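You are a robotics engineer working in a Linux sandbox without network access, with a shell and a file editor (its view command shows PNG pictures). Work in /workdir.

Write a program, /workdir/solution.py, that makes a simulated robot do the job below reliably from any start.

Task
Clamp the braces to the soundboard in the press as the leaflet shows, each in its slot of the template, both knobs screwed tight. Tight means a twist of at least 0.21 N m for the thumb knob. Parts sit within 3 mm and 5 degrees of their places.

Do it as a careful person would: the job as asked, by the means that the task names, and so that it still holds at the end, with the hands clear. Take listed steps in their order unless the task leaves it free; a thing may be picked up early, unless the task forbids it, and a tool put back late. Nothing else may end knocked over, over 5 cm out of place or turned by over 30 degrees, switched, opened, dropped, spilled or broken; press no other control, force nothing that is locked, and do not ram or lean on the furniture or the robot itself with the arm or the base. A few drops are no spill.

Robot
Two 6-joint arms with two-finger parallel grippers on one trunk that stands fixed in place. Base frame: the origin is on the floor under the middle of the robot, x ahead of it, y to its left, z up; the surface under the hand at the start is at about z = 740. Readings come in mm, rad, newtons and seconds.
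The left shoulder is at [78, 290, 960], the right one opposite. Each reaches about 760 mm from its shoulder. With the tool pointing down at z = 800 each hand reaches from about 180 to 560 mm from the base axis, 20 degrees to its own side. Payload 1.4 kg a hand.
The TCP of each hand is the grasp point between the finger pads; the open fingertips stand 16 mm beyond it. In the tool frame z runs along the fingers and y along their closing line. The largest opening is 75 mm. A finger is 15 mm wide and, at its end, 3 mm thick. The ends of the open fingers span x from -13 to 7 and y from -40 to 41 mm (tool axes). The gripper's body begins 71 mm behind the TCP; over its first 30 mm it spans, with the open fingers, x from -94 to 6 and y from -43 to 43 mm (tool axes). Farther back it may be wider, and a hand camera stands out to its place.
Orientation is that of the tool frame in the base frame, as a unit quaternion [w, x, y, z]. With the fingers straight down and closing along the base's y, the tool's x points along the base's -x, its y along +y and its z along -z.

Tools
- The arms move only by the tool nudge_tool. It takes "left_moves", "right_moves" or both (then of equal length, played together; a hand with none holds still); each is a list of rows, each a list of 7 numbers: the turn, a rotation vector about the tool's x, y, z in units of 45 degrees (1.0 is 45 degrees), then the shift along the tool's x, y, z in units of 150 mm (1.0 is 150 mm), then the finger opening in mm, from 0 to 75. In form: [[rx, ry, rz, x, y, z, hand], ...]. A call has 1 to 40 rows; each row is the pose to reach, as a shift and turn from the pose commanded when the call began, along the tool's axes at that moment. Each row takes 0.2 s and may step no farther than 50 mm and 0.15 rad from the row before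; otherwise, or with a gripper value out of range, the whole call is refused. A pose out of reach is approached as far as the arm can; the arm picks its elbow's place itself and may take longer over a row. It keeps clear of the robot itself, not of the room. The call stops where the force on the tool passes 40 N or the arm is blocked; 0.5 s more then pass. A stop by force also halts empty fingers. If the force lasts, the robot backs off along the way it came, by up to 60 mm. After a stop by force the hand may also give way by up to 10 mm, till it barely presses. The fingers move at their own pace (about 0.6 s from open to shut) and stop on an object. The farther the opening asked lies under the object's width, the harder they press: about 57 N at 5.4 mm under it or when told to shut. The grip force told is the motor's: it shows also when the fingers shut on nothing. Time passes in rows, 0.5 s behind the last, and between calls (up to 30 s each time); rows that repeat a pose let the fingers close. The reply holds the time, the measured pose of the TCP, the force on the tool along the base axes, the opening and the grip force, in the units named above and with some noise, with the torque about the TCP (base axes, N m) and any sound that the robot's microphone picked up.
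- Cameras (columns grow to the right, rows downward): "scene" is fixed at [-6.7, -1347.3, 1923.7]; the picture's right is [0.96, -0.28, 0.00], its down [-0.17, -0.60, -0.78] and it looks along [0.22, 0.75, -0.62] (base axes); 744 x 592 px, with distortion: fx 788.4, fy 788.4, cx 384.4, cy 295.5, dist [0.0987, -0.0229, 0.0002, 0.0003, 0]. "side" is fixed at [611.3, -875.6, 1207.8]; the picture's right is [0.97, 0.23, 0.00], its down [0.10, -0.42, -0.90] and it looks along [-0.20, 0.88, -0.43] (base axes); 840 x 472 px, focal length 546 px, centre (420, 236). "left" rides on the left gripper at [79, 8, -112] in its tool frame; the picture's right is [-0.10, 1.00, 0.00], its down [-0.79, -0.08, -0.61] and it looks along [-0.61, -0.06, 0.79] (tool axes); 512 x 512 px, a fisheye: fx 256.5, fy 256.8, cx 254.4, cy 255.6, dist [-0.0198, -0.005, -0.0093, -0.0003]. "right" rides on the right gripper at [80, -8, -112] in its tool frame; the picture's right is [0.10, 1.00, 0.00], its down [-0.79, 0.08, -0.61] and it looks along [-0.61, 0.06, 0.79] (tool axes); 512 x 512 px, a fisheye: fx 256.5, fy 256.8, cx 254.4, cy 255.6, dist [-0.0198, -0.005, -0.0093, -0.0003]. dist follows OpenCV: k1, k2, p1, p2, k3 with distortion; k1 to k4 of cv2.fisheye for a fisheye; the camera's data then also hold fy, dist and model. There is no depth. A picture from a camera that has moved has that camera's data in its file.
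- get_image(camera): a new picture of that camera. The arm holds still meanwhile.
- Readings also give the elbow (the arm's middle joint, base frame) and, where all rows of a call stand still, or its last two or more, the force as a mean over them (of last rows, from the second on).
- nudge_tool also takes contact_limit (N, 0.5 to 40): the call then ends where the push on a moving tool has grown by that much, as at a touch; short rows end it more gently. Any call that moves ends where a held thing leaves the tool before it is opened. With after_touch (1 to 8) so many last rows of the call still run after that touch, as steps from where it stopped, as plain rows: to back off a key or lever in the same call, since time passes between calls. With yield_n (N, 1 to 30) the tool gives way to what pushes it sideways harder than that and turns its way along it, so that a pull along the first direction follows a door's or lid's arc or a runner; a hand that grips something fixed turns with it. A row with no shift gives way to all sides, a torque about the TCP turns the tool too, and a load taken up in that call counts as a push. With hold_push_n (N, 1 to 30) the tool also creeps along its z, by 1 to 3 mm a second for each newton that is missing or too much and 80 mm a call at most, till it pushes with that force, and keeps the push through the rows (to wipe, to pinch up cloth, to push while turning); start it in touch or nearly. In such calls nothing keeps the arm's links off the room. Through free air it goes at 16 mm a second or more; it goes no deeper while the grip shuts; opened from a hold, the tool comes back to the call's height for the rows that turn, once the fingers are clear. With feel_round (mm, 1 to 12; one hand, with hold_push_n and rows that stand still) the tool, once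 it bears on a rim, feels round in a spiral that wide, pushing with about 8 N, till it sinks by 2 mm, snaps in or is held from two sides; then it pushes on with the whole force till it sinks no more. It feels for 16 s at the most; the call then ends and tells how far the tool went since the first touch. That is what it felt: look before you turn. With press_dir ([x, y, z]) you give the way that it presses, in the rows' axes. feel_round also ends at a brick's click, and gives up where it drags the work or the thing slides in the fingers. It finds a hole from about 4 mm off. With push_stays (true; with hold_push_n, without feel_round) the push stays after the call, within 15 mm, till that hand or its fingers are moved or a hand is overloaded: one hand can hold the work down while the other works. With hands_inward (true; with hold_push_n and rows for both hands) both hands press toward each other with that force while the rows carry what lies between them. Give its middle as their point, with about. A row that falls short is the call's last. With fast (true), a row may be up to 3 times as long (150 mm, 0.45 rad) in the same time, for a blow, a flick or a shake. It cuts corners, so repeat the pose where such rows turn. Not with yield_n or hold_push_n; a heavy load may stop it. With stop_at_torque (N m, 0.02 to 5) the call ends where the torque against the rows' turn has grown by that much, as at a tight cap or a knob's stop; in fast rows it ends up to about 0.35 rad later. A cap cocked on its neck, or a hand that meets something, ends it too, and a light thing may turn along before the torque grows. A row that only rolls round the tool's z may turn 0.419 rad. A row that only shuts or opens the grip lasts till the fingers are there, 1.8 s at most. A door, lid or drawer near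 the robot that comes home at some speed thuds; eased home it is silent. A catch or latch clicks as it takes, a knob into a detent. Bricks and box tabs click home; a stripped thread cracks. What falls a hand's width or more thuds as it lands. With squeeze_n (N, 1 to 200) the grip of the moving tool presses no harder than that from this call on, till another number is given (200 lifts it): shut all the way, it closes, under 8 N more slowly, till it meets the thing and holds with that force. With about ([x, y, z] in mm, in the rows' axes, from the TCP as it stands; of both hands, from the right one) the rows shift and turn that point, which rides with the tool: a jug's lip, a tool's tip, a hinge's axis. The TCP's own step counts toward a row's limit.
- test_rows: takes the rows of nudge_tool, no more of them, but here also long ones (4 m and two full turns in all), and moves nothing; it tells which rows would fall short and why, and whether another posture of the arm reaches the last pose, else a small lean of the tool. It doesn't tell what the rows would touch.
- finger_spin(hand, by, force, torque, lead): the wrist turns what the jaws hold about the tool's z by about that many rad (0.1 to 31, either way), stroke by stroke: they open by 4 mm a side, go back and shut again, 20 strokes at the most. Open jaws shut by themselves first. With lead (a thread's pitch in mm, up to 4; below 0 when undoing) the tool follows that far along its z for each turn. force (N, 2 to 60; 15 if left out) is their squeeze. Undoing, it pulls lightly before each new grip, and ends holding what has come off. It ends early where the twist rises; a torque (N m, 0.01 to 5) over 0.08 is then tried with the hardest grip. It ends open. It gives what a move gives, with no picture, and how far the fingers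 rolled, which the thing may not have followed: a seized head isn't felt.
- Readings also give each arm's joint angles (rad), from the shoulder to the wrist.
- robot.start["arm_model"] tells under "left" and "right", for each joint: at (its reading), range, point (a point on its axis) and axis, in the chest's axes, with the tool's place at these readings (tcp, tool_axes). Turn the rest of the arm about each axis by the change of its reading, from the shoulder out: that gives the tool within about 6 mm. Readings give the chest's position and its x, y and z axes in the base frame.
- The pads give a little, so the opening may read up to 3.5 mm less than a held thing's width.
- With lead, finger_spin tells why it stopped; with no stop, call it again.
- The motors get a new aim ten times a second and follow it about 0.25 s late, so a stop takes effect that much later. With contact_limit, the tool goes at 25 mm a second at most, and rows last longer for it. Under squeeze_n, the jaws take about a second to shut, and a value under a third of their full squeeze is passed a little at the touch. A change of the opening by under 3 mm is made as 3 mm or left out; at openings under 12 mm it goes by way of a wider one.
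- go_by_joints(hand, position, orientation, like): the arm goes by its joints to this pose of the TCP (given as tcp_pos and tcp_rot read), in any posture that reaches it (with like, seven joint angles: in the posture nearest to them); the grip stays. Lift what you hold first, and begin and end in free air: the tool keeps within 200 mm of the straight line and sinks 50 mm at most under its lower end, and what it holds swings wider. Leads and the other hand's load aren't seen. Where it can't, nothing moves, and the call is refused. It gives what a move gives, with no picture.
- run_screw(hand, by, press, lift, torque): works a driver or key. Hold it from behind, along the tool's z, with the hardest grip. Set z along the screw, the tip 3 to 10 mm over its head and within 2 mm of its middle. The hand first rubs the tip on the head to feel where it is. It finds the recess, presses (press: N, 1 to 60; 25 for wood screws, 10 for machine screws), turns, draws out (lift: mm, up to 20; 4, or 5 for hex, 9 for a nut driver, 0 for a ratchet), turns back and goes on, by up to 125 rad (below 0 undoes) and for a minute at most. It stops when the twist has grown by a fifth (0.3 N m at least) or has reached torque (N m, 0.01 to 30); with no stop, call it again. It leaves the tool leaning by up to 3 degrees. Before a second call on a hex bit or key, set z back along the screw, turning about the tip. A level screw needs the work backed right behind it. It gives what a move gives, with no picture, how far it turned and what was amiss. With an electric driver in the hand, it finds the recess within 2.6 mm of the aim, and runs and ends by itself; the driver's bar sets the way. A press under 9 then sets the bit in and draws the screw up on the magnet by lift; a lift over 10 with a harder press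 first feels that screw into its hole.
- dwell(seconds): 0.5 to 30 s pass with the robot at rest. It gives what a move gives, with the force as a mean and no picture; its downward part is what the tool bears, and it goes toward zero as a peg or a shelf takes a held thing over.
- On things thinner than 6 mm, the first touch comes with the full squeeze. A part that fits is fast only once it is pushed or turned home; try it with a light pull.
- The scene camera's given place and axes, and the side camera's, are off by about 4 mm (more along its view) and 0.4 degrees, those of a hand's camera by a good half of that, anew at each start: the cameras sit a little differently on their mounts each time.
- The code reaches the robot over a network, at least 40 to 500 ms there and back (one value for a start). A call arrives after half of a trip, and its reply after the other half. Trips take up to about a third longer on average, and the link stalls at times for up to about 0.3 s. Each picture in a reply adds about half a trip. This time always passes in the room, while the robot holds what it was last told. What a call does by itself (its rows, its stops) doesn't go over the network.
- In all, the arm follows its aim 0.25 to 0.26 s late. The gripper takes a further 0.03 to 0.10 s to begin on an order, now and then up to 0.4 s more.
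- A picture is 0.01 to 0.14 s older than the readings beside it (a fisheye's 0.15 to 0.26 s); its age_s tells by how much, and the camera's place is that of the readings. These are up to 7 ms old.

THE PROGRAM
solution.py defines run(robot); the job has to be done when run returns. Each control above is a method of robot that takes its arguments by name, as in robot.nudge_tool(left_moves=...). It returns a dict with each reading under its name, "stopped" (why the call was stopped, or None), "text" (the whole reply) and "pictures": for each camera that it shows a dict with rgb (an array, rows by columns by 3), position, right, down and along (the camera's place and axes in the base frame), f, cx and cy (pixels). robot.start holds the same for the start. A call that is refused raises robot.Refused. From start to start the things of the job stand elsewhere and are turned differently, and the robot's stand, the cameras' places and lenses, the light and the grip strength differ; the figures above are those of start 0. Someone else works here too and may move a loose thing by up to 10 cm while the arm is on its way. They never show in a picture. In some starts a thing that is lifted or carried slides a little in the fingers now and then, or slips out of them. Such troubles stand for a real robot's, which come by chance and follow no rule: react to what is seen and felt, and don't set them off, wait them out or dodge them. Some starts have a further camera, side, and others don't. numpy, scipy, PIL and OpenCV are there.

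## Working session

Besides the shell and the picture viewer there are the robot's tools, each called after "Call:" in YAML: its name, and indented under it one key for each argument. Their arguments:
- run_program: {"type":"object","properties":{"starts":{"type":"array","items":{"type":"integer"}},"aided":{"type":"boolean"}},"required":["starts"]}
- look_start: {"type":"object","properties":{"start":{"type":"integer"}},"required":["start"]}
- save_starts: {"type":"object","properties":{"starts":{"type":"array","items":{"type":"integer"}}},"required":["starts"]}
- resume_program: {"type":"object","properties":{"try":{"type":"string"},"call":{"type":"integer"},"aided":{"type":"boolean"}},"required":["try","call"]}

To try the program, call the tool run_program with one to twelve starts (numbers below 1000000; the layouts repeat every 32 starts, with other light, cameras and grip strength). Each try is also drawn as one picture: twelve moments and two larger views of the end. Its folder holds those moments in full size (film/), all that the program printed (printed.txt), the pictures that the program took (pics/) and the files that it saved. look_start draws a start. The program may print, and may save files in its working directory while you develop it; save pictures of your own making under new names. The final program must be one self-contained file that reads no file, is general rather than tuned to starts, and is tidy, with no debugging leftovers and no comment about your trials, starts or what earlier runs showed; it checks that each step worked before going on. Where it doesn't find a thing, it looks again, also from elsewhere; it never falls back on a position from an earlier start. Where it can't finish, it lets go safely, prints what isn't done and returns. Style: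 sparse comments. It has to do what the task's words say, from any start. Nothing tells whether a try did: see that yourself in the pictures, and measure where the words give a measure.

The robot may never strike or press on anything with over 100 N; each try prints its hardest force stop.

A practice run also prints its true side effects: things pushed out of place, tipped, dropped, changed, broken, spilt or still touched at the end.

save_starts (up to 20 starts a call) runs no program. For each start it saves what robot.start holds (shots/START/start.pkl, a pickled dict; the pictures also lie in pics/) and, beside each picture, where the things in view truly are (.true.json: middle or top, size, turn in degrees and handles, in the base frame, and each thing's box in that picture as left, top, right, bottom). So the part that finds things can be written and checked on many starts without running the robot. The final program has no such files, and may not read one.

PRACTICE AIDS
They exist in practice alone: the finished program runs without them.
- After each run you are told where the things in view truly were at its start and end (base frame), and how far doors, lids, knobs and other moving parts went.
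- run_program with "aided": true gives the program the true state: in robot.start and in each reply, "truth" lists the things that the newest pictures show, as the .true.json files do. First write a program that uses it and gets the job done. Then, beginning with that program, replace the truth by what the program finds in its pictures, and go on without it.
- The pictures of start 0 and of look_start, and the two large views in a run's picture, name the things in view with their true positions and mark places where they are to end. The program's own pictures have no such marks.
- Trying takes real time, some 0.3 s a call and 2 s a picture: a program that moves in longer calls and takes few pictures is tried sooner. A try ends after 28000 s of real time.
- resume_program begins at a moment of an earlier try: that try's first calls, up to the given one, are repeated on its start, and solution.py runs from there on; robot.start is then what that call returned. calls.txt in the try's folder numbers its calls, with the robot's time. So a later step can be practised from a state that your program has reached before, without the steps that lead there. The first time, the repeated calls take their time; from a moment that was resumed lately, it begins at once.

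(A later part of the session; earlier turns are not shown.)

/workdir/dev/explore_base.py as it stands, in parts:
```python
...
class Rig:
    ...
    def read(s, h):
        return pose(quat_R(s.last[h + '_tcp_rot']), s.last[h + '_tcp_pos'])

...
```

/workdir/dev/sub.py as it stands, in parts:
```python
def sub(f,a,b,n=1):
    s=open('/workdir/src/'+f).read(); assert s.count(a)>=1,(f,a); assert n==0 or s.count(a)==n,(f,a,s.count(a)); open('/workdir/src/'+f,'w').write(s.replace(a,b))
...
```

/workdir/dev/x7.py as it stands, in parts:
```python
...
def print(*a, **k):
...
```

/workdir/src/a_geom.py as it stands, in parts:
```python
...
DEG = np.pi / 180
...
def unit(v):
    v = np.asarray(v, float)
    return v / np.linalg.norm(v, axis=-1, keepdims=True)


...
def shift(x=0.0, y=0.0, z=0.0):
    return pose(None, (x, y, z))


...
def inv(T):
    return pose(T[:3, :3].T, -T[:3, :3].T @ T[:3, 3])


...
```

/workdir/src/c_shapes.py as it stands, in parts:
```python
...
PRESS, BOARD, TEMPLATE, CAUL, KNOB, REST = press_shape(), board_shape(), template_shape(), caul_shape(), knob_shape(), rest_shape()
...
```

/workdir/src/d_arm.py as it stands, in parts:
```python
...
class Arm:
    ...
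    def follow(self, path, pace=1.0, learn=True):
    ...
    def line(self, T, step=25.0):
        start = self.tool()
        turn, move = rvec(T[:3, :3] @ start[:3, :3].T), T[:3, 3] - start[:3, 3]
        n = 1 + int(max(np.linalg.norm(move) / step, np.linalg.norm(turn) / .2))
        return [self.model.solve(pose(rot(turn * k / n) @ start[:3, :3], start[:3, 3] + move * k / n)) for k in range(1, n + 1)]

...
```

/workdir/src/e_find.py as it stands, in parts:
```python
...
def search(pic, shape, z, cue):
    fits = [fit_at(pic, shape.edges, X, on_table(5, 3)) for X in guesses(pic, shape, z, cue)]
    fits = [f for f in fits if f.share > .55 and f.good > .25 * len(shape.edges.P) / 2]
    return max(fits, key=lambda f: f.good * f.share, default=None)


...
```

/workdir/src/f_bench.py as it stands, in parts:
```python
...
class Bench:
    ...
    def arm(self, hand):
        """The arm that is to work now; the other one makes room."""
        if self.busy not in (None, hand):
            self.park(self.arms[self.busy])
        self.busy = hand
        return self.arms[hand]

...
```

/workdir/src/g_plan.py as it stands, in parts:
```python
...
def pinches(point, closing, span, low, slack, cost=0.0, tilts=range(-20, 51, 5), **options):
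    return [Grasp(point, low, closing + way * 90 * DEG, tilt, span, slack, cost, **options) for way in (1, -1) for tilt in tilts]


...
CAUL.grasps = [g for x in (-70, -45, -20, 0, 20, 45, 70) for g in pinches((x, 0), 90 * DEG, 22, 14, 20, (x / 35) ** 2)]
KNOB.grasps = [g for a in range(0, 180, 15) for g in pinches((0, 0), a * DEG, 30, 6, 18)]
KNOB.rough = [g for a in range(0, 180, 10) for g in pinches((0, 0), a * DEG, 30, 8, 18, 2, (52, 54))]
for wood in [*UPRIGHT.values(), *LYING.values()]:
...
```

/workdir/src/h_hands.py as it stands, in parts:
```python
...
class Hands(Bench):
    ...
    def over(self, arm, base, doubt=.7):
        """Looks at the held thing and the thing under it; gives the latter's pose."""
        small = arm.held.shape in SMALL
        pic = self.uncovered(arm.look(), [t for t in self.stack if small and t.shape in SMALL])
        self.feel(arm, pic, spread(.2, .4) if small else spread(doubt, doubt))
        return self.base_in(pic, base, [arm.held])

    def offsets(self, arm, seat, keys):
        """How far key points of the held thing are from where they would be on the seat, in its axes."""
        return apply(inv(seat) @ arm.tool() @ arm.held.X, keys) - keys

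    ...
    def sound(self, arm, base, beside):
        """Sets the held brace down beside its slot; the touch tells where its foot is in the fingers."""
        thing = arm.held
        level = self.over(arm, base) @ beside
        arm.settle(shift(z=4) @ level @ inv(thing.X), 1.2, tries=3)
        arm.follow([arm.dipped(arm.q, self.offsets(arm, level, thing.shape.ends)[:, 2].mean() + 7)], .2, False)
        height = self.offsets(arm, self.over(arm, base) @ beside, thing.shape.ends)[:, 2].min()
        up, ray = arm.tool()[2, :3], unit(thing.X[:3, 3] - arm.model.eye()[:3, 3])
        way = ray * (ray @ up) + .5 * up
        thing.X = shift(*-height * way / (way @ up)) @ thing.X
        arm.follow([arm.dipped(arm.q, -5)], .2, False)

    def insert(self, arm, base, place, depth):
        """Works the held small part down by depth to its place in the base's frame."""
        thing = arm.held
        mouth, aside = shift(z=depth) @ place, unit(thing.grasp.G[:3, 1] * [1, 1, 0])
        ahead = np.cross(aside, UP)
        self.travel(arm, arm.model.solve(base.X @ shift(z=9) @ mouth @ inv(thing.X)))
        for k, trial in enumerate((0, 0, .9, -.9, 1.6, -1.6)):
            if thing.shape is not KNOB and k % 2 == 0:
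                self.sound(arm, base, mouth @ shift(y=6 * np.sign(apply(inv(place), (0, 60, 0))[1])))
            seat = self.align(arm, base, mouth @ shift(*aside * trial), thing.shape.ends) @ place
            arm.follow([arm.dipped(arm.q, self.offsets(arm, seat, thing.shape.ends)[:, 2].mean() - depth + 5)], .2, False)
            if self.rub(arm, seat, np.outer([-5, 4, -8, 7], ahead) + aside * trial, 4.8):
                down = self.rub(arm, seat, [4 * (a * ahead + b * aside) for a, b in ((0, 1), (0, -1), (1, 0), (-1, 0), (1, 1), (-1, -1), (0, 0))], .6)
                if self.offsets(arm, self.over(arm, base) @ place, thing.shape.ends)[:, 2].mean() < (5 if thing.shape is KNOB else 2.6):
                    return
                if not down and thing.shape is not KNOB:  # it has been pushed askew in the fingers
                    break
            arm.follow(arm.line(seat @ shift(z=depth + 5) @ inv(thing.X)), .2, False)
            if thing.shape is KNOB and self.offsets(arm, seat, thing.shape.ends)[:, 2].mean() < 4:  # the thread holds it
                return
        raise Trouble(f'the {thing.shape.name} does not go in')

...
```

View /workdir/v1.png

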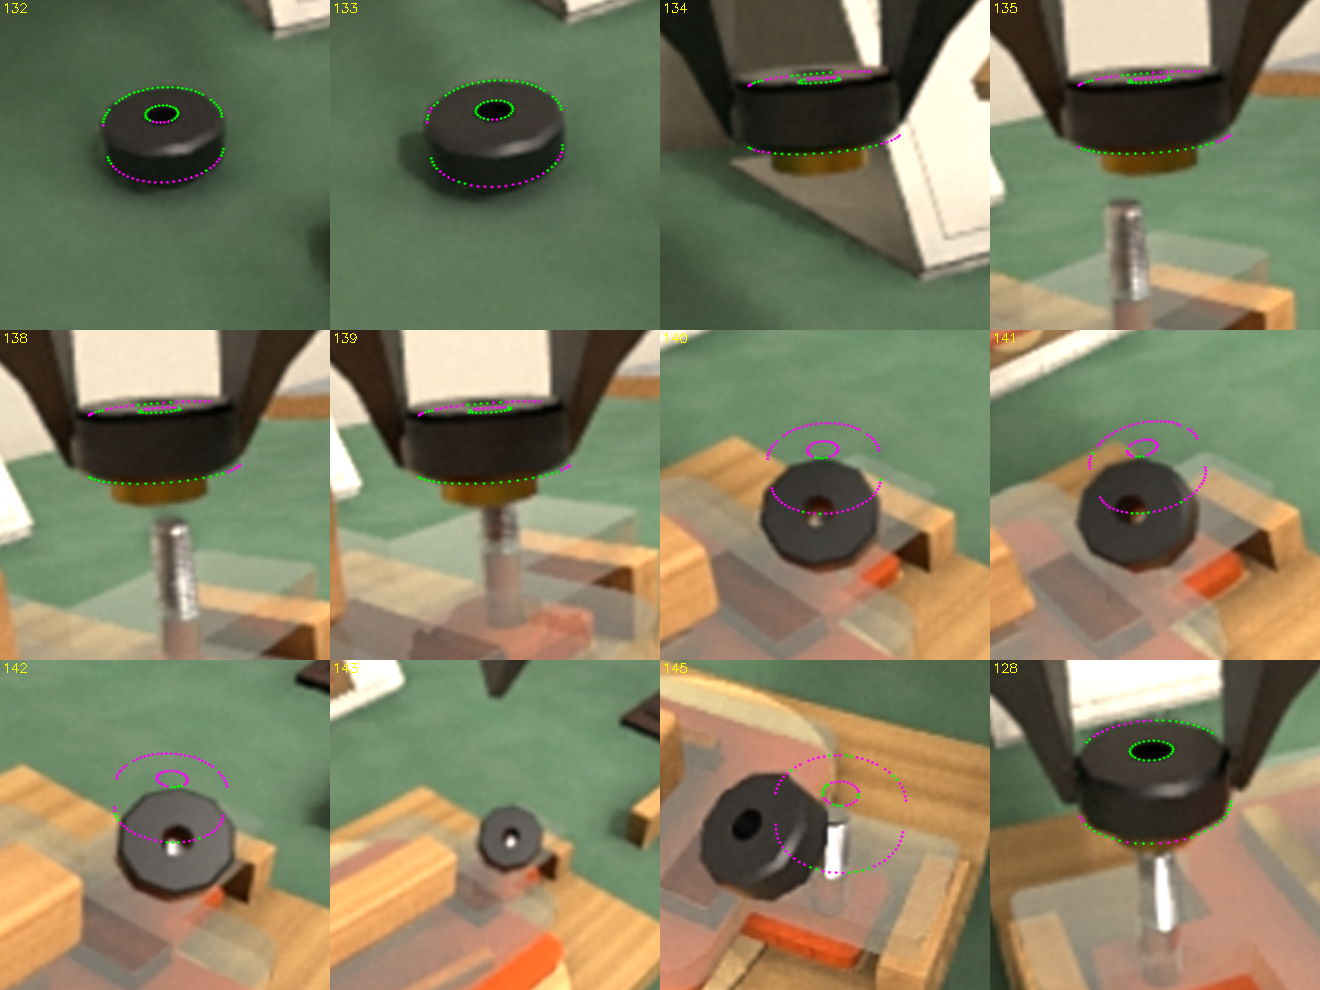

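```bash
cd /workdir; cat > dev/tknob.py <<'E'
import re,glob,numpy as np
rows=[]
for d in sorted(glob.glob('/workdir/runs/05[2-9]_start*')+glob.glob('/workdir/runs/06*_start*')):
    try: L=open(d+'/log.txt').read().split('\n')
    except: continue
    for k,l in enumerate(L):
        m=re.search(r'c(\d+) p(\d+)\] took @(\d+),(-?\d+) lean \d+ knob (\w+) tilt (\S+) .*width (\S+)',l)
        if not m or 'put [' in L[k+1]: continue
        n=next((j for j in range(k+1,len(L)) if 'proud' in L[j] or '##' in L[j]),k)
        seg=L[k+1:n]; keys=[np.array(re.search(r'keys \[(.*?)\]',s)[1].split(),float) for s in seg if 'keys' in s]
        if not keys: print(d[-12:],L[n][:120]); continue
        last=keys[-1].reshape(2,3).mean(0); sh=re.search(r'shares \[(.*?),',[s for s in seg if 'keys' in s][0])[1]
        rubs=[s for s in seg if 'rub' in s]
        rows.append((float(m[6]),d[-12:],m[5][0],float(m[7]),sh,len(keys),rubs[0].count('[')-2 if rubs else 0,last.round(1),L[n].split('] ')[1][:22]))
for r in sorted(rows,key=lambda r:r[0]):
    if r[0]>=40 or r[5]>2 or np.hypot(*r[7][:2])>2.5 or r[6]>1: print(*r)
import collections; print(collections.Counter(r[0] for r in rows))
E
python dev/tknob.py; grep -h -B3 -A7 "again knob" runs/05[2-9]_start{349,353,329,364}/log.txt 2>/dev/null | cut -c1-170 | head -60;  grep -B4 -A6 c421 runs/059_start353/log.txt | cut -c1-170
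```

```text
0.0 057_start335 l 30.0 0.85 4 4 [-0.8 -0.5  0. ] proud knob 0.7 [0.94, 
20.0 056_start312 r 29.7 0.9 2 2 [-0.8 -0.2  0.8] proud knob 0.8 [0.98, 
20.0 057_start326 l 27.9 0.79 2 2 [0.5 1.1 1.1] proud knob 0.3 [0.91, 
20.0 057_start329 l 27.8 0.86 4 4 [ 0.2 -0.4  0.7] proud knob 0.1 [0.95, 
20.0 057_start336 l 27.8 0.83 2 4 [-1.   0.5  1.1] proud knob 0.1 [0.93, 
25.0 052_start275 l 27.8 0.8 2 4 [-0.1 -0.9  0.5] proud knob 0.5 [0.89, 
25.0 056_start301 r 28.8 0.82 4 4 [-1.2 -0.2  0.7] proud knob 0.3 [0.98, 
25.0 056_start312 l 28.1 0.94 2 4 [ 0.3  0.1 -0. ] proud knob -0.1 [0.9, 
25.0 058_start364 l 29.4 0.91 2 2 [-1.2  0.3  0.3] proud knob 0.8 [0.87, 
25.0 059_start356 l 28.8 0.86 2 2 [ 1.2 -0.3  0.3] proud knob 0.9 [0.96, 
30.0 056_start313 l 29.8 0.93 2 4 [-0.7 -1.4  0.6] proud knob 0.2 [0.85, 
30.0 057_start320 l 29.9 0.89 2 2 [-1.1 -0.2 -0.6] proud knob 0.3 [0.97, 
30.0 057_start323 l 28.8 0.92 2 3 [-0.2  1.   0.6] proud knob 0.5 [0.88, 
30.0 058_start345 l 28.6 0.71 2 4 [-0.1 -2.5  0.6] proud knob 0.1 [0.89, 
30.0 059_start353 r 30.0 0.91 2 2 [ 0.2 -0.1 -0.9] proud knob -0.1 [0.91,
35.0 056_start305 l 28.0 0.93 2 2 [ 0.6 -0.2  0.2] proud knob 0.8 [0.82, 
35.0 058_start349 l 27.8 0.37 2 4 [1.4 0.4 3.2] proud knob 0.1 [0.95, 
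40.0 052_start271 l 29.4 0.89 2 1 [-0.1  0.2 -0. ] proud knob 0.6 [0.98, 
40.0 052_start277 l 30.1 0.95 2 1 [-0.2  0.2 -0.2] proud knob 0.4 [0.96, 
40.0 052_start283 l 30.0 0.96 2 1 [ 0.7 -0.2  0.3] proud knob 0.4 [0.97, 
40.0 056_start293 r 29.7 0.92 2 1 [-0.9  0.2  0.1] proud knob 0.7 [0.99, 
40.0 056_start299 r 27.8 0.96 2 2 [-0.4 -0.2 -0. ] proud knob -0.0 [0.86,
40.0 057_start326 l 29.5 0.91 2 1 [-0.4 -0.5 -0.2] proud knob 0.6 [0.87, 
40.0 057_start329 l 27.8 0.87 2 1 [-0.3 -0.  -0.3] proud knob 0.1 [0.93, 
40.0 057_start335 l 28.1 0.81 2 1 [-0.1 -0.3  0. ] proud knob 0.5 [0.97, 
40.0 058_start341 l 29.7 0.9 2 2 [-0.1 -0.  -0.4] proud knob 0.0 [0.96, 
40.0 058_start347 l 30.0 0.85 2 1 [ 0.4 -0.   0.1] proud knob 0.4 [0.95, 
40.0 059_start357 r 29.5 0.96 2 2 [ 0.1  0.5 -0. ] proud knob 0.2 [0.99, 
40.0 059_start363 r 29.6 0.98 2 2 [-0.5 -0.6  0.1] proud knob 0.1 [0.94, 
40.0 059_start372 l 29.6 0.9 2 1 [ 1.7 -0.4  0.2] proud knob 0.0 [0.95, 
45.0 052_start278 l 29.4 0.64 2 2 [-0.8 -0.7 -0. ] proud knob 0.4 [0.97, 
45.0 052_start287 l 30.0 0.68 2 2 [-1.9  0.6 -0.9] proud knob 0.3 [0.95, 
45.0 057_start308 l 29.9 0.58 2 1 [-0.9  0.2 -0.3] proud knob 0.4 [0.93, 
45.0 057_start334 l 29.3 0.69 2 2 [-0.6 -0.1 -0.5] proud knob -0.0 [0.95,
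45.0 058_start342 l 29.5 0.51 2 1 [-1.6 -0.5 -0.5] proud knob 0.4 [0.97, 
45.0 058_start351 l 30.1 0.56 4 4 [-2.2  0.8  0.4] proud knob -0.2 [0.93,
50.0 052_start272 l 29.4 0.66 2 2 [-0.9  0.4 -0.5] proud knob 0.3 [0.96, 
50.0 052_start282 r 29.6 0.58 2 1 [ 0.4  0.4 -0.1] proud knob 0.6 [0.99, 
50.0 052_start284 l 29.4 0.5 2 1 [-0.9 -0.4 -0.5] proud knob 0.2 [0.96, 
50.0 056_start289 l 29.2 0.62 2 2 [-0.6 -0.5 -0.4] proud knob 0.1 [0.95, 
50.0 056_start292 l 29.7 0.69 2 2 [ 0.6  0.2 -0.2] proud knob 0.3 [0.86, 
50.0 056_start300 l 27.8 0.36 4 4 [ 1.2 -0.3  1.2] proud knob 0.2 [0.95, 
50.0 056_start306 l 29.7 0.66 2 2 [ 1.  -0.7  0. ] proud knob 0.1 [0.73, 
50.0 057_start296 l 27.9 0.53 2 2 [-1.3  0.5 -1.2] proud knob 0.3 [0.92, 
50.0 057_start327 l 29.2 0.7 2 1 [-0.4  0.4 -0.3] proud knob 0.0 [0.9, 1
50.0 057_start336 l 27.8 0.68 2 2 [ 0.   0.6 -0.5] proud knob 0.1 [0.95, 
50.0 058_start346 r 29.8 0.54 2 2 [-0.3  0.5 -0.4] proud knob 0.7 [0.98, 
50.0 058_start348 l 29.8 0.61 2 1 [-1.2 -0.1 -0.5] proud knob 0.6 [0.97, 
50.0 058_start350 l 29.9 0.46 2 2 [-0.5  0.4 -0.2] proud knob 0.2 [0.79, 
50.0 058_start364 l 29.0 0.3 2 1 [-0.2  0.9  0.3] proud knob 0.2 [0.95, 
50.0 059_start356 l 29.9 0.69 2 2 [ 0.5  0.2 -0.3] proud knob 0.1 [0.84, 
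50.0 059_start360 l 28.0 0.58 2 4 [ 4.9 -1.6  1.4] ## Trouble: the knob i
50.0 059_start368 l 27.7 0.68 2 1 [ 0.2  0.5 -0.2] proud knob 0.1 [0.88, 
50.0 059_start370 l 30.0 0.61 4 4 [ 0.3 -0.7  0.2] proud knob -0.1 [0.95,
50.0 059_start378 r 30.0 0.44 2 2 [-0.7  0.3 -0.7] proud knob 0.7 [0.99, 
Counter({20.0: 22, 25.0: 20, 50.0: 19, 40.0: 13, 30.0: 13, 15.0: 8, 35.0: 7, 0.0: 6, 45.0: 6})
[938s c474 p129] ## Trouble: the left arm was stopped: stopped in row 12 (left hand): the held thing left the tool; the commanded pose is now the measured one
[948s c479 p130] press [533.16  97.51] 91.1 [0.82] []
[952s c481 p131] scan [335. 449.] ['knob17@402,432 0.49']
[952s c481 p131] again knob [  0.    -0.01   1.14 380.31 470.87 797.86] []
[956s c483 p132] scan [305. 128.] []
[962s c486 p133] scan [368. 553.] ['knob17@410,584 0.83']
[978s c495 p135] took @407,583 lean 0 knob left tilt 20 [0.   0.   9.59] span 30 width 29.9 calls 9
[986s c499 p136]    mend 2 [ 0.33  0.1  -0.22  0.    0.    0.  ]
[988s c501 p137]    mend 1 [ 0.51 -0.2  -0.14  0.    0.    0.  ]
[991s c504 p138]    mend 2 [ 0.5  -0.22  0.03  0.    0.    0.  ]
[991s c505 p139]    keys [ 1.05 -0.04 14.31  1.05 -0.37 14.29] shares [0.96, 0.92, 0.01, 0.15, 0.79]
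--
[783s c430 p120] ## Trouble: the knob is not where it was
[793s c436 p121] press [528.2   40.15] 90.2 [0.81] []
[796s c438 p122] scan [235. 254.] ['knob17@353,204 0.68']
[796s c438 p122] again knob [  0.    -0.    -2.57 283.38 241.16 740.08] []
[800s c440 p123] scan [299.  58.] ['knob17@353,204 0.73']
[803s c442 p124] scan [321. 217.] ['knob17@353,202 0.83']
[821s c453 p126] took @356,203 lean 0 knob left tilt 20 [0.   0.   9.59] span 30 width 27.8 calls 11
[836s c462 p127]    mend 7 [-0.9   0.61  0.26  0.    0.    0.  ]
[840s c465 p128]    mend 2 [ 0.2 -0.3 -0.3  0.   0.   0. ]
[843s c468 p129]    mend 2 [ 0.42 -0.21 -0.29  0.    0.    0.  ]
[843s c469 p130]    keys [-1.74  0.89 14.22 -1.73  1.02 14.64] shares [0.86, 0.08, 0.04, 0.17, 0.9]
--
[713s c445 p125] ## Trouble: the knob is not where it was
[723s c451 p126] press [501.36 -72.74] 88.3 [0.85] []
[726s c453 p127] scan [403. 384.] ['knob17@505,403 0.79']
[726s c453 p127] again knob [  0.     0.    -2.47 503.78 406.46 741.03] []
[733s c456 p128] scan [291. -95.] []
[740s c459 p129] scan [440. 387.] ['knob17@504,406 0.82']
[752s c467 p131] took @504,404 lean 0 knob left tilt 25 [0.   0.   9.93] span 30 width 29.4 calls 8
[764s c475 p132]    mend 6 [ 0.2  -0.15  0.01 -0.18  0.    0.  ]
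[769s c480 p133]    mend 4 [ 0.26  0.28 -0.14 -0.11  0.    0.  ]
[772s c483 p134]    mend 2 [ 0.13 -0.16  0.13 -0.14  0.    0.  ]
[772s c484 p135]    keys [-1.84  0.99 15.08 -1.83  0.69 15.08] shares [0.91, 0.24, 0.1, 0.21, 0.9]
[750s c406 p107]    rub True [-0.7 -0.9  3.7]: [-1.4  1.7  0. ]
[750s c407 p108]    keys [-1.59  0.35  0.07 -1.59  0.55  0.25] shares [0.36, 0.1, 0.06, 0.04, 0.9]
[759s c413 p109] proud tail block -0.1 [0.84, 0.96] []
[759s c413 p109] done tail block 1 real 708
[779s c421 p110] ## Trouble: the left arm was stopped: stopped in row 13 (left hand): the held thing left the tool; the commanded pose is now the measured one
[787s c426 p111] press [581.42   0.82] 91.2 [0.9] []
[790s c428 p112] again caul [ -0.02  -0.01   1.56 376.83  13.25 737.11] []
[807s c437 p114] took @378,45 lean 0 caul left tilt 50 [20.    0.   19.12] span 22 width 21.9 calls 9
[827s c447 p115]    mend 6 [ 0.17 -0.09 -0.31  0.3   0.52 -0.01]
[832s c450 p116]    mend 1 [-0.46 -0.3  -0.23  0.19  0.    0.  ]
[833s c452 p117]    keys [ 0.44 -0.59  2.58  0.45 -0.57  1.27] shares [0.71, 0.71, 0.2, 0.24, 0.27, 0.24, 0.29, 0.29, 0.28, 0.2, 0.25, 0.21, 0.34, 0.08, 0.13, 0.17, 0.62,
```

```bash
cd /workdir; python - <<'E'
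exec(open('dev/sub.py').read())
sub('h_hands.py',"""        thing = arm.held
        mouth, aside = shift(z=depth) @ place, unit(thing.grasp.G[:3, 1] * [1, 1, 0])
""","""        thing, knob, askew = arm.held, arm.held.shape is KNOB, False
        mouth, aside = shift(z=depth) @ place, unit(thing.grasp.G[:3, 1] * [1, 1, 0])
""")
sub('h_hands.py',"""            if thing.shape is not KNOB and k % 2 == 0:
""","""            if not knob and k % 2 == 0:
""")
sub('h_hands.py',"""                if self.offsets(arm, self.over(arm, base) @ place, thing.shape.ends)[:, 2].mean() < (5 if thing.shape is KNOB else 2.6):
                    return
                if not down and thing.shape is not KNOB:  # it has been pushed askew in the fingers
                    break
            arm.follow(arm.line(seat @ shift(z=depth + 5) @ inv(thing.X)), .2, False)
            if thing.shape is KNOB and self.offsets(arm, seat, thing.shape.ends)[:, 2].mean() < 4:  # the thread holds it
                return
""","""                x, y, z = self.offsets(arm, self.over(arm, base) @ place, thing.shape.ends).mean(0)
                if (z < 5 and np.hypot(x, y) < 3) if knob else z < 2.6:
                    return
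                askew = z < 5 if knob else not down  # it does not sit in the fingers as it seems to
            arm.follow(arm.line(seat @ shift(z=depth + 5) @ inv(thing.X)), .2, False)
            if knob and self.offsets(arm, seat, thing.shape.ends)[:, 2].mean() < 4:  # the thread holds it
                return
            if askew:
                break
""")
sub('g_plan.py',"""KNOB.grasps = [g for a in range(0, 180, 15) for g in pinches((0, 0), a * DEG, 30, 6, 18)]
""","""KNOB.grasps = [g for a in range(0, 180, 15) for t in range(-20, 51, 5) for g in pinches((0, 0), a * DEG, 30, 6, 18, (t / 46) ** 6, [t])]
""")
E
awk '/done fan brace 1/,/done fan brace 3/' runs/059_start363/log.txt | cut -c1-190 | grep -B12 -A14 "not at its place"; echo; awk '/done finding the small/,/done cross brace 1/' runs/059_start372/log.txt | cut -c1-190; cat dev/x14.py
```

```text
[781s c413 p99] put [ -0.    -0.    -2.09 420.   232.   740.  ]
[804s c423 p101] took @418,235 lean 0 fan brace left tilt 40 [ 0.    0.   13.25] span 68.0 width 66.9 calls 9
[812s c428 p102]    keys [-0.26  0.12  2.48 -0.24  0.44  4.05] shares [0.74, 0.19, 0.68, 0.32, 0.88]
[815s c430 p103]    keys [-1.12  1.62  3.34 -1.1   1.75  4.8 ] shares [0.95, 0.56, 0.5, 0.4, 0.85]
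[818s c431 p103]    sound [ 0.64 -0.17  3.77]
[829s c439 p104]    mend 7 [ 0.21  0.32  0.52 -0.13  0.    0.  ]
[840s c447 p105]    mend 7 [-0.59  0.18 -0.16 -0.2   0.    0.  ]
[844s c451 p106]    mend 3 [-0.08  0.15 -0.46 -0.21  0.    0.  ]
[844s c452 p107]    keys [1.37 0.89 8.45 1.39 2.03 9.55] shares [0.4, 0.21, 0.83, 0.27, 0.86]
[847s c453 p107]    rub True [0.6 0.2 4. ]: [0.6 0.2 4. ]
[851s c454 p107]    rub True [0.6 0.2 4. ]: [-2.5  0.8  0.2]
[851s c455 p108]    keys [-1.9   0.6   0.3  -1.9   0.65 -0.05] shares [0.35, 0.21, 0.11, 0.12, 0.82]
[865s c466 p111] ## Trouble: the fan brace is not at its place
[870s c471 p112] press [634.25  34.1 ] 89.5 [0.81] []
[880s c474 p113] scan [431. -98.] []
[900s c488 p118]    patch [602. -13. 773.] 76 63 17 far 403
[903s c490 p119]    patch [603. -21. 773.] 77 69 17 far 336
[907s c492 p120]    patch [588.  -6. 773.] 88 73 36 far 411
[909s c494 p121]    patch [591.  -6. 773.] 87 68 39 far 331
[912s c496 p122]    patch [604.  -9. 773.] 79 72 21 far 232
[912s c496 p122]    patch [581.  -3. 773.] 63 26 17 far 223
[920s c499 p123]    patch [584.  26. 773.] 133 45 18 far 463
[923s c502 p124]    patch [579.  25. 773.] 78 28 8 far 368
[923s c502 p124]    patch [602.  -6. 773.] 82 78 18 far 397
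[926s c504 p125]    patch [603.  -2. 773.] 84 75 24 far 340
[951s c518 p128]    SEIZE True 67.6 tip [603.  -9. 780.] low 1.5 tilt 45 open 75.0 []
[967s c526 p128] put [  0.     0.     1.05 420.   264.   740.  ]

[268s c158 p49] done finding the small parts real 233
[274s c161 p50] scan [ 268. -480.] ['cros16@293,-506 0.90']
[289s c170 p52] took @301,-514 lean 0 cross brace right tilt 40 [-15.     0.    13.25] span 9.0 width 7.8 calls 9
[299s c174 p53]    keys [1.05 0.91 4.73 1.09 0.7  2.1 ] shares [0.76, 0.4, 0.39, 0.32, 0.88]
[301s c176 p54]    keys [-0.44  2.94  2.87 -0.39  3.21  0.09] shares [0.71, 0.46, 0.44, 0.49, 0.94]
[304s c177 p54]    sound [0.02 0.   0.1 ]
[307s c180 p55]    mend 2 [-0.17  0.29 -0.05  0.   -0.3   0.04]
[312s c184 p56]    mend 3 [ 0.06  0.21 -0.02  0.   -0.26  0.02]
[312s c185 p57]    keys [-0.64 -1.54 12.12 -0.58 -0.61  9.  ] shares [0.71, 0.45, 0.4, 0.39, 0.93]
[326s c189 p57]    rub True [ 0.8 -0.9  7.5]: [ 1.  -0.3  6.9] [-2.3  0.4  6.6] [ 2.4 -0.7  4.8]
[352s c196 p57]    rub False [ 2.4 -0.7  4.8]: [-0.6 -2.7  7.8] [-2.6  0.1  6.4] [-8.2 -3.8  8.3] [ 2.7 -1.8  7.2] [-3.1 -5.6  7.2] [ 1.9 -0.1  4.5] [-0.9 -2.1  6.4]
[352s c197 p58]    keys [-1.82 -0.86  6.17 -1.81 -1.39  7.46] shares [0.75, 0.67, 0.35, 0.36, 0.93]
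[352s c197 p58] ## Trouble: the cross brace does not go in
[372s c207 p58] put [  -0.     -0.     -1.75  356.   -120.    740.  ]
[375s c209 p59] press [490.43  -7.5 ] 90.2 [0.82] []
[377s c211 p60] scan [ 315. -147.] ['cros16@356,-119 0.86']
[377s c211 p60] again cross brace [  -0.     -0.     -1.75  356.   -120.    740.  ] []
[379s c213 p61] scan [ 327. -138.] ['cros16@356,-118 0.89']
[405s c225 p63] took @358,-117 lean 0 cross brace left tilt 20 [ 0.    0.   12.09] span 9.0 width 7.8 calls 11
[412s c228 p64]    keys [-0.59 -0.36  4.7  -0.59 -0.33  4.45] shares [0.95, 0.84, 0.59, 0.54, 0.92]
[414s c230 p65]    keys [ 1.03 -1.13  0.48  1.03 -1.   -0.65] shares [0.73, 0.76, 0.5, 0.41, 0.92]
[416s c231 p65]    sound [ 0.11  0.01 -0.72]
[421s c235 p66]    mend 3 [-0.25  0.03  0.62  0.17  0.    0.  ]
[421s c236 p67]    keys [-0.52  1.03  9.7  -0.52  0.42  9.54] shares [0.79, 0.79, 0.44, 0.51, 0.91]
[424s c237 p67]    rub True [ 1.2 -0.5  1.6]: [ 1.2 -0.5  1.6]
[434s c240 p67]    rub True [ 1.2 -0.5  1.6]: [-0.2 -1.9  0.8] [1.3 0.8 0.8] [-1.5 -0.8  0.2]
[434s c241 p68]    keys [-0.41  0.25  0.76 -0.4   0.49 -0.01] shares [0.61, 0.62, 0.44, 0.51, 0.93]
[442s c246 p69] proud cross brace 0.9 [0.96, 0.91] []
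[442s c246 p69] done cross brace 1 real 407


DROPS = {}
_travel14, _getattr14 = Bench.travel, Counted.__getattr__


def travel14(self, arm, q, pace=1.0):
    rng = NOW.setdefault('rng', np.random.default_rng(int(abs(arm.q[0]) * 1e7)))
    key = arm.held and (arm.held.shape.name, self.done)
    if key and NOW.setdefault('drops', {}).get(key, 0) < DROPS.get(key[0], 0) and apart(arm.model.tool(q), arm.tool()) > 60:
        NOW['drops'][key] = NOW['drops'].get(key, 0) + 1
        NOW["drop"] = (rng.uniform(globals().get("UMIN", .05), 1), arm)
    return _travel14(self, arm, q, pace)


def getattr14(self, name):
    call = _getattr14(self, name)

    def dropping(**kw):
        u, arm = NOW.pop('drop')
        key = arm.hand + '_moves'
        rows = [list(r) for r in kw[key]]
        P = (np.array(rows)[:, 3:6] @ chain(arm.hand, arm.aim)[0][:3, :3].T)[:, :2]
        s = np.cumsum(np.linalg.norm(np.diff(P, axis=0, prepend=0), axis=1))
        k = int(np.searchsorted(s, u * s[-1]))
        rows = (rows + [list(rows[-1]) for _ in range(3)])[:k + 2]
        for r in rows[max(0, k - 1):]:
            r[6] = min(75.0, arm.width + 30)
        call(**{key: rows})
        r = call(**{key: [[0.0] * 7] * 3})
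        r['stopped'] = f'test drop of the {arm.held.shape.name} at {u:.2f}, {(arm.model.tool(arm.q) @ arm.held.X)[:3, 3].round()}'
        return r
    return dropping if name == 'nudge_tool' and 'drop' in NOW else call


Bench.travel, Counted.__getattr__ = travel14, getattr14


def attempt14(self, step, args=()):
    for trial in range(globals().get('TRIALS', 7)):
        try:
            if trial:
                self.recover(trial)
            step(*args)
            return True
        except Exception as trouble:
            print('Trouble:', trouble)
    print('Trouble:', 'GAVE UP', args[0] if args and isinstance(args[0], str) else '')
    self.free_hand()
    self.work = None
    return step.__name__ in ('set_brace', 'start_knob')


Job.attempt = attempt14
```

```bash
cd /workdir; ls; wc -l src/*; cat mk.sh; ls -d tries/* 2>/dev/null | tail -5; ls -d */ | head -50
```

```text
__pycache__
dev
mk.sh
old
pics
runs
shots
solution.py
src
start0
t1.py
t2.py
v1.png
   194 src/a_geom.py
   200 src/b_vision.py
   165 src/c_shapes.py
   264 src/d_arm.py
   187 src/e_find.py
   208 src/f_bench.py
   207 src/g_plan.py
   331 src/h_hands.py
   369 src/i_job.py
  2125 total
#!/bin/bash
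# mk.sh [x7[,more]] [checkpoint]
cd /workdir; cat src/*.py > solution.py
if [ -n "$1" ]; then cat dev/hook.py >> solution.py; for f in ${1//,/ }; do cat dev/$f.py >> solution.py; done; fi
if [ -n "$2" ]; then python3 - "$2" <<'PY'
import sys,zlib,base64,pickle
d=open('runs/'+sys.argv[1],'rb').read(); print('resume at call',pickle.loads(d)[0])
open('solution.py','a').write('\nSTATE = %r\n'%base64.b64encode(zlib.compress(d)))
PY
fi
python3 -m py_compile solution.py && wc -l solution.py
python3 -m pyflakes solution.py 2>/dev/null | head
__pycache__/
dev/
old/
pics/
runs/
shots/
src/
start0/
```

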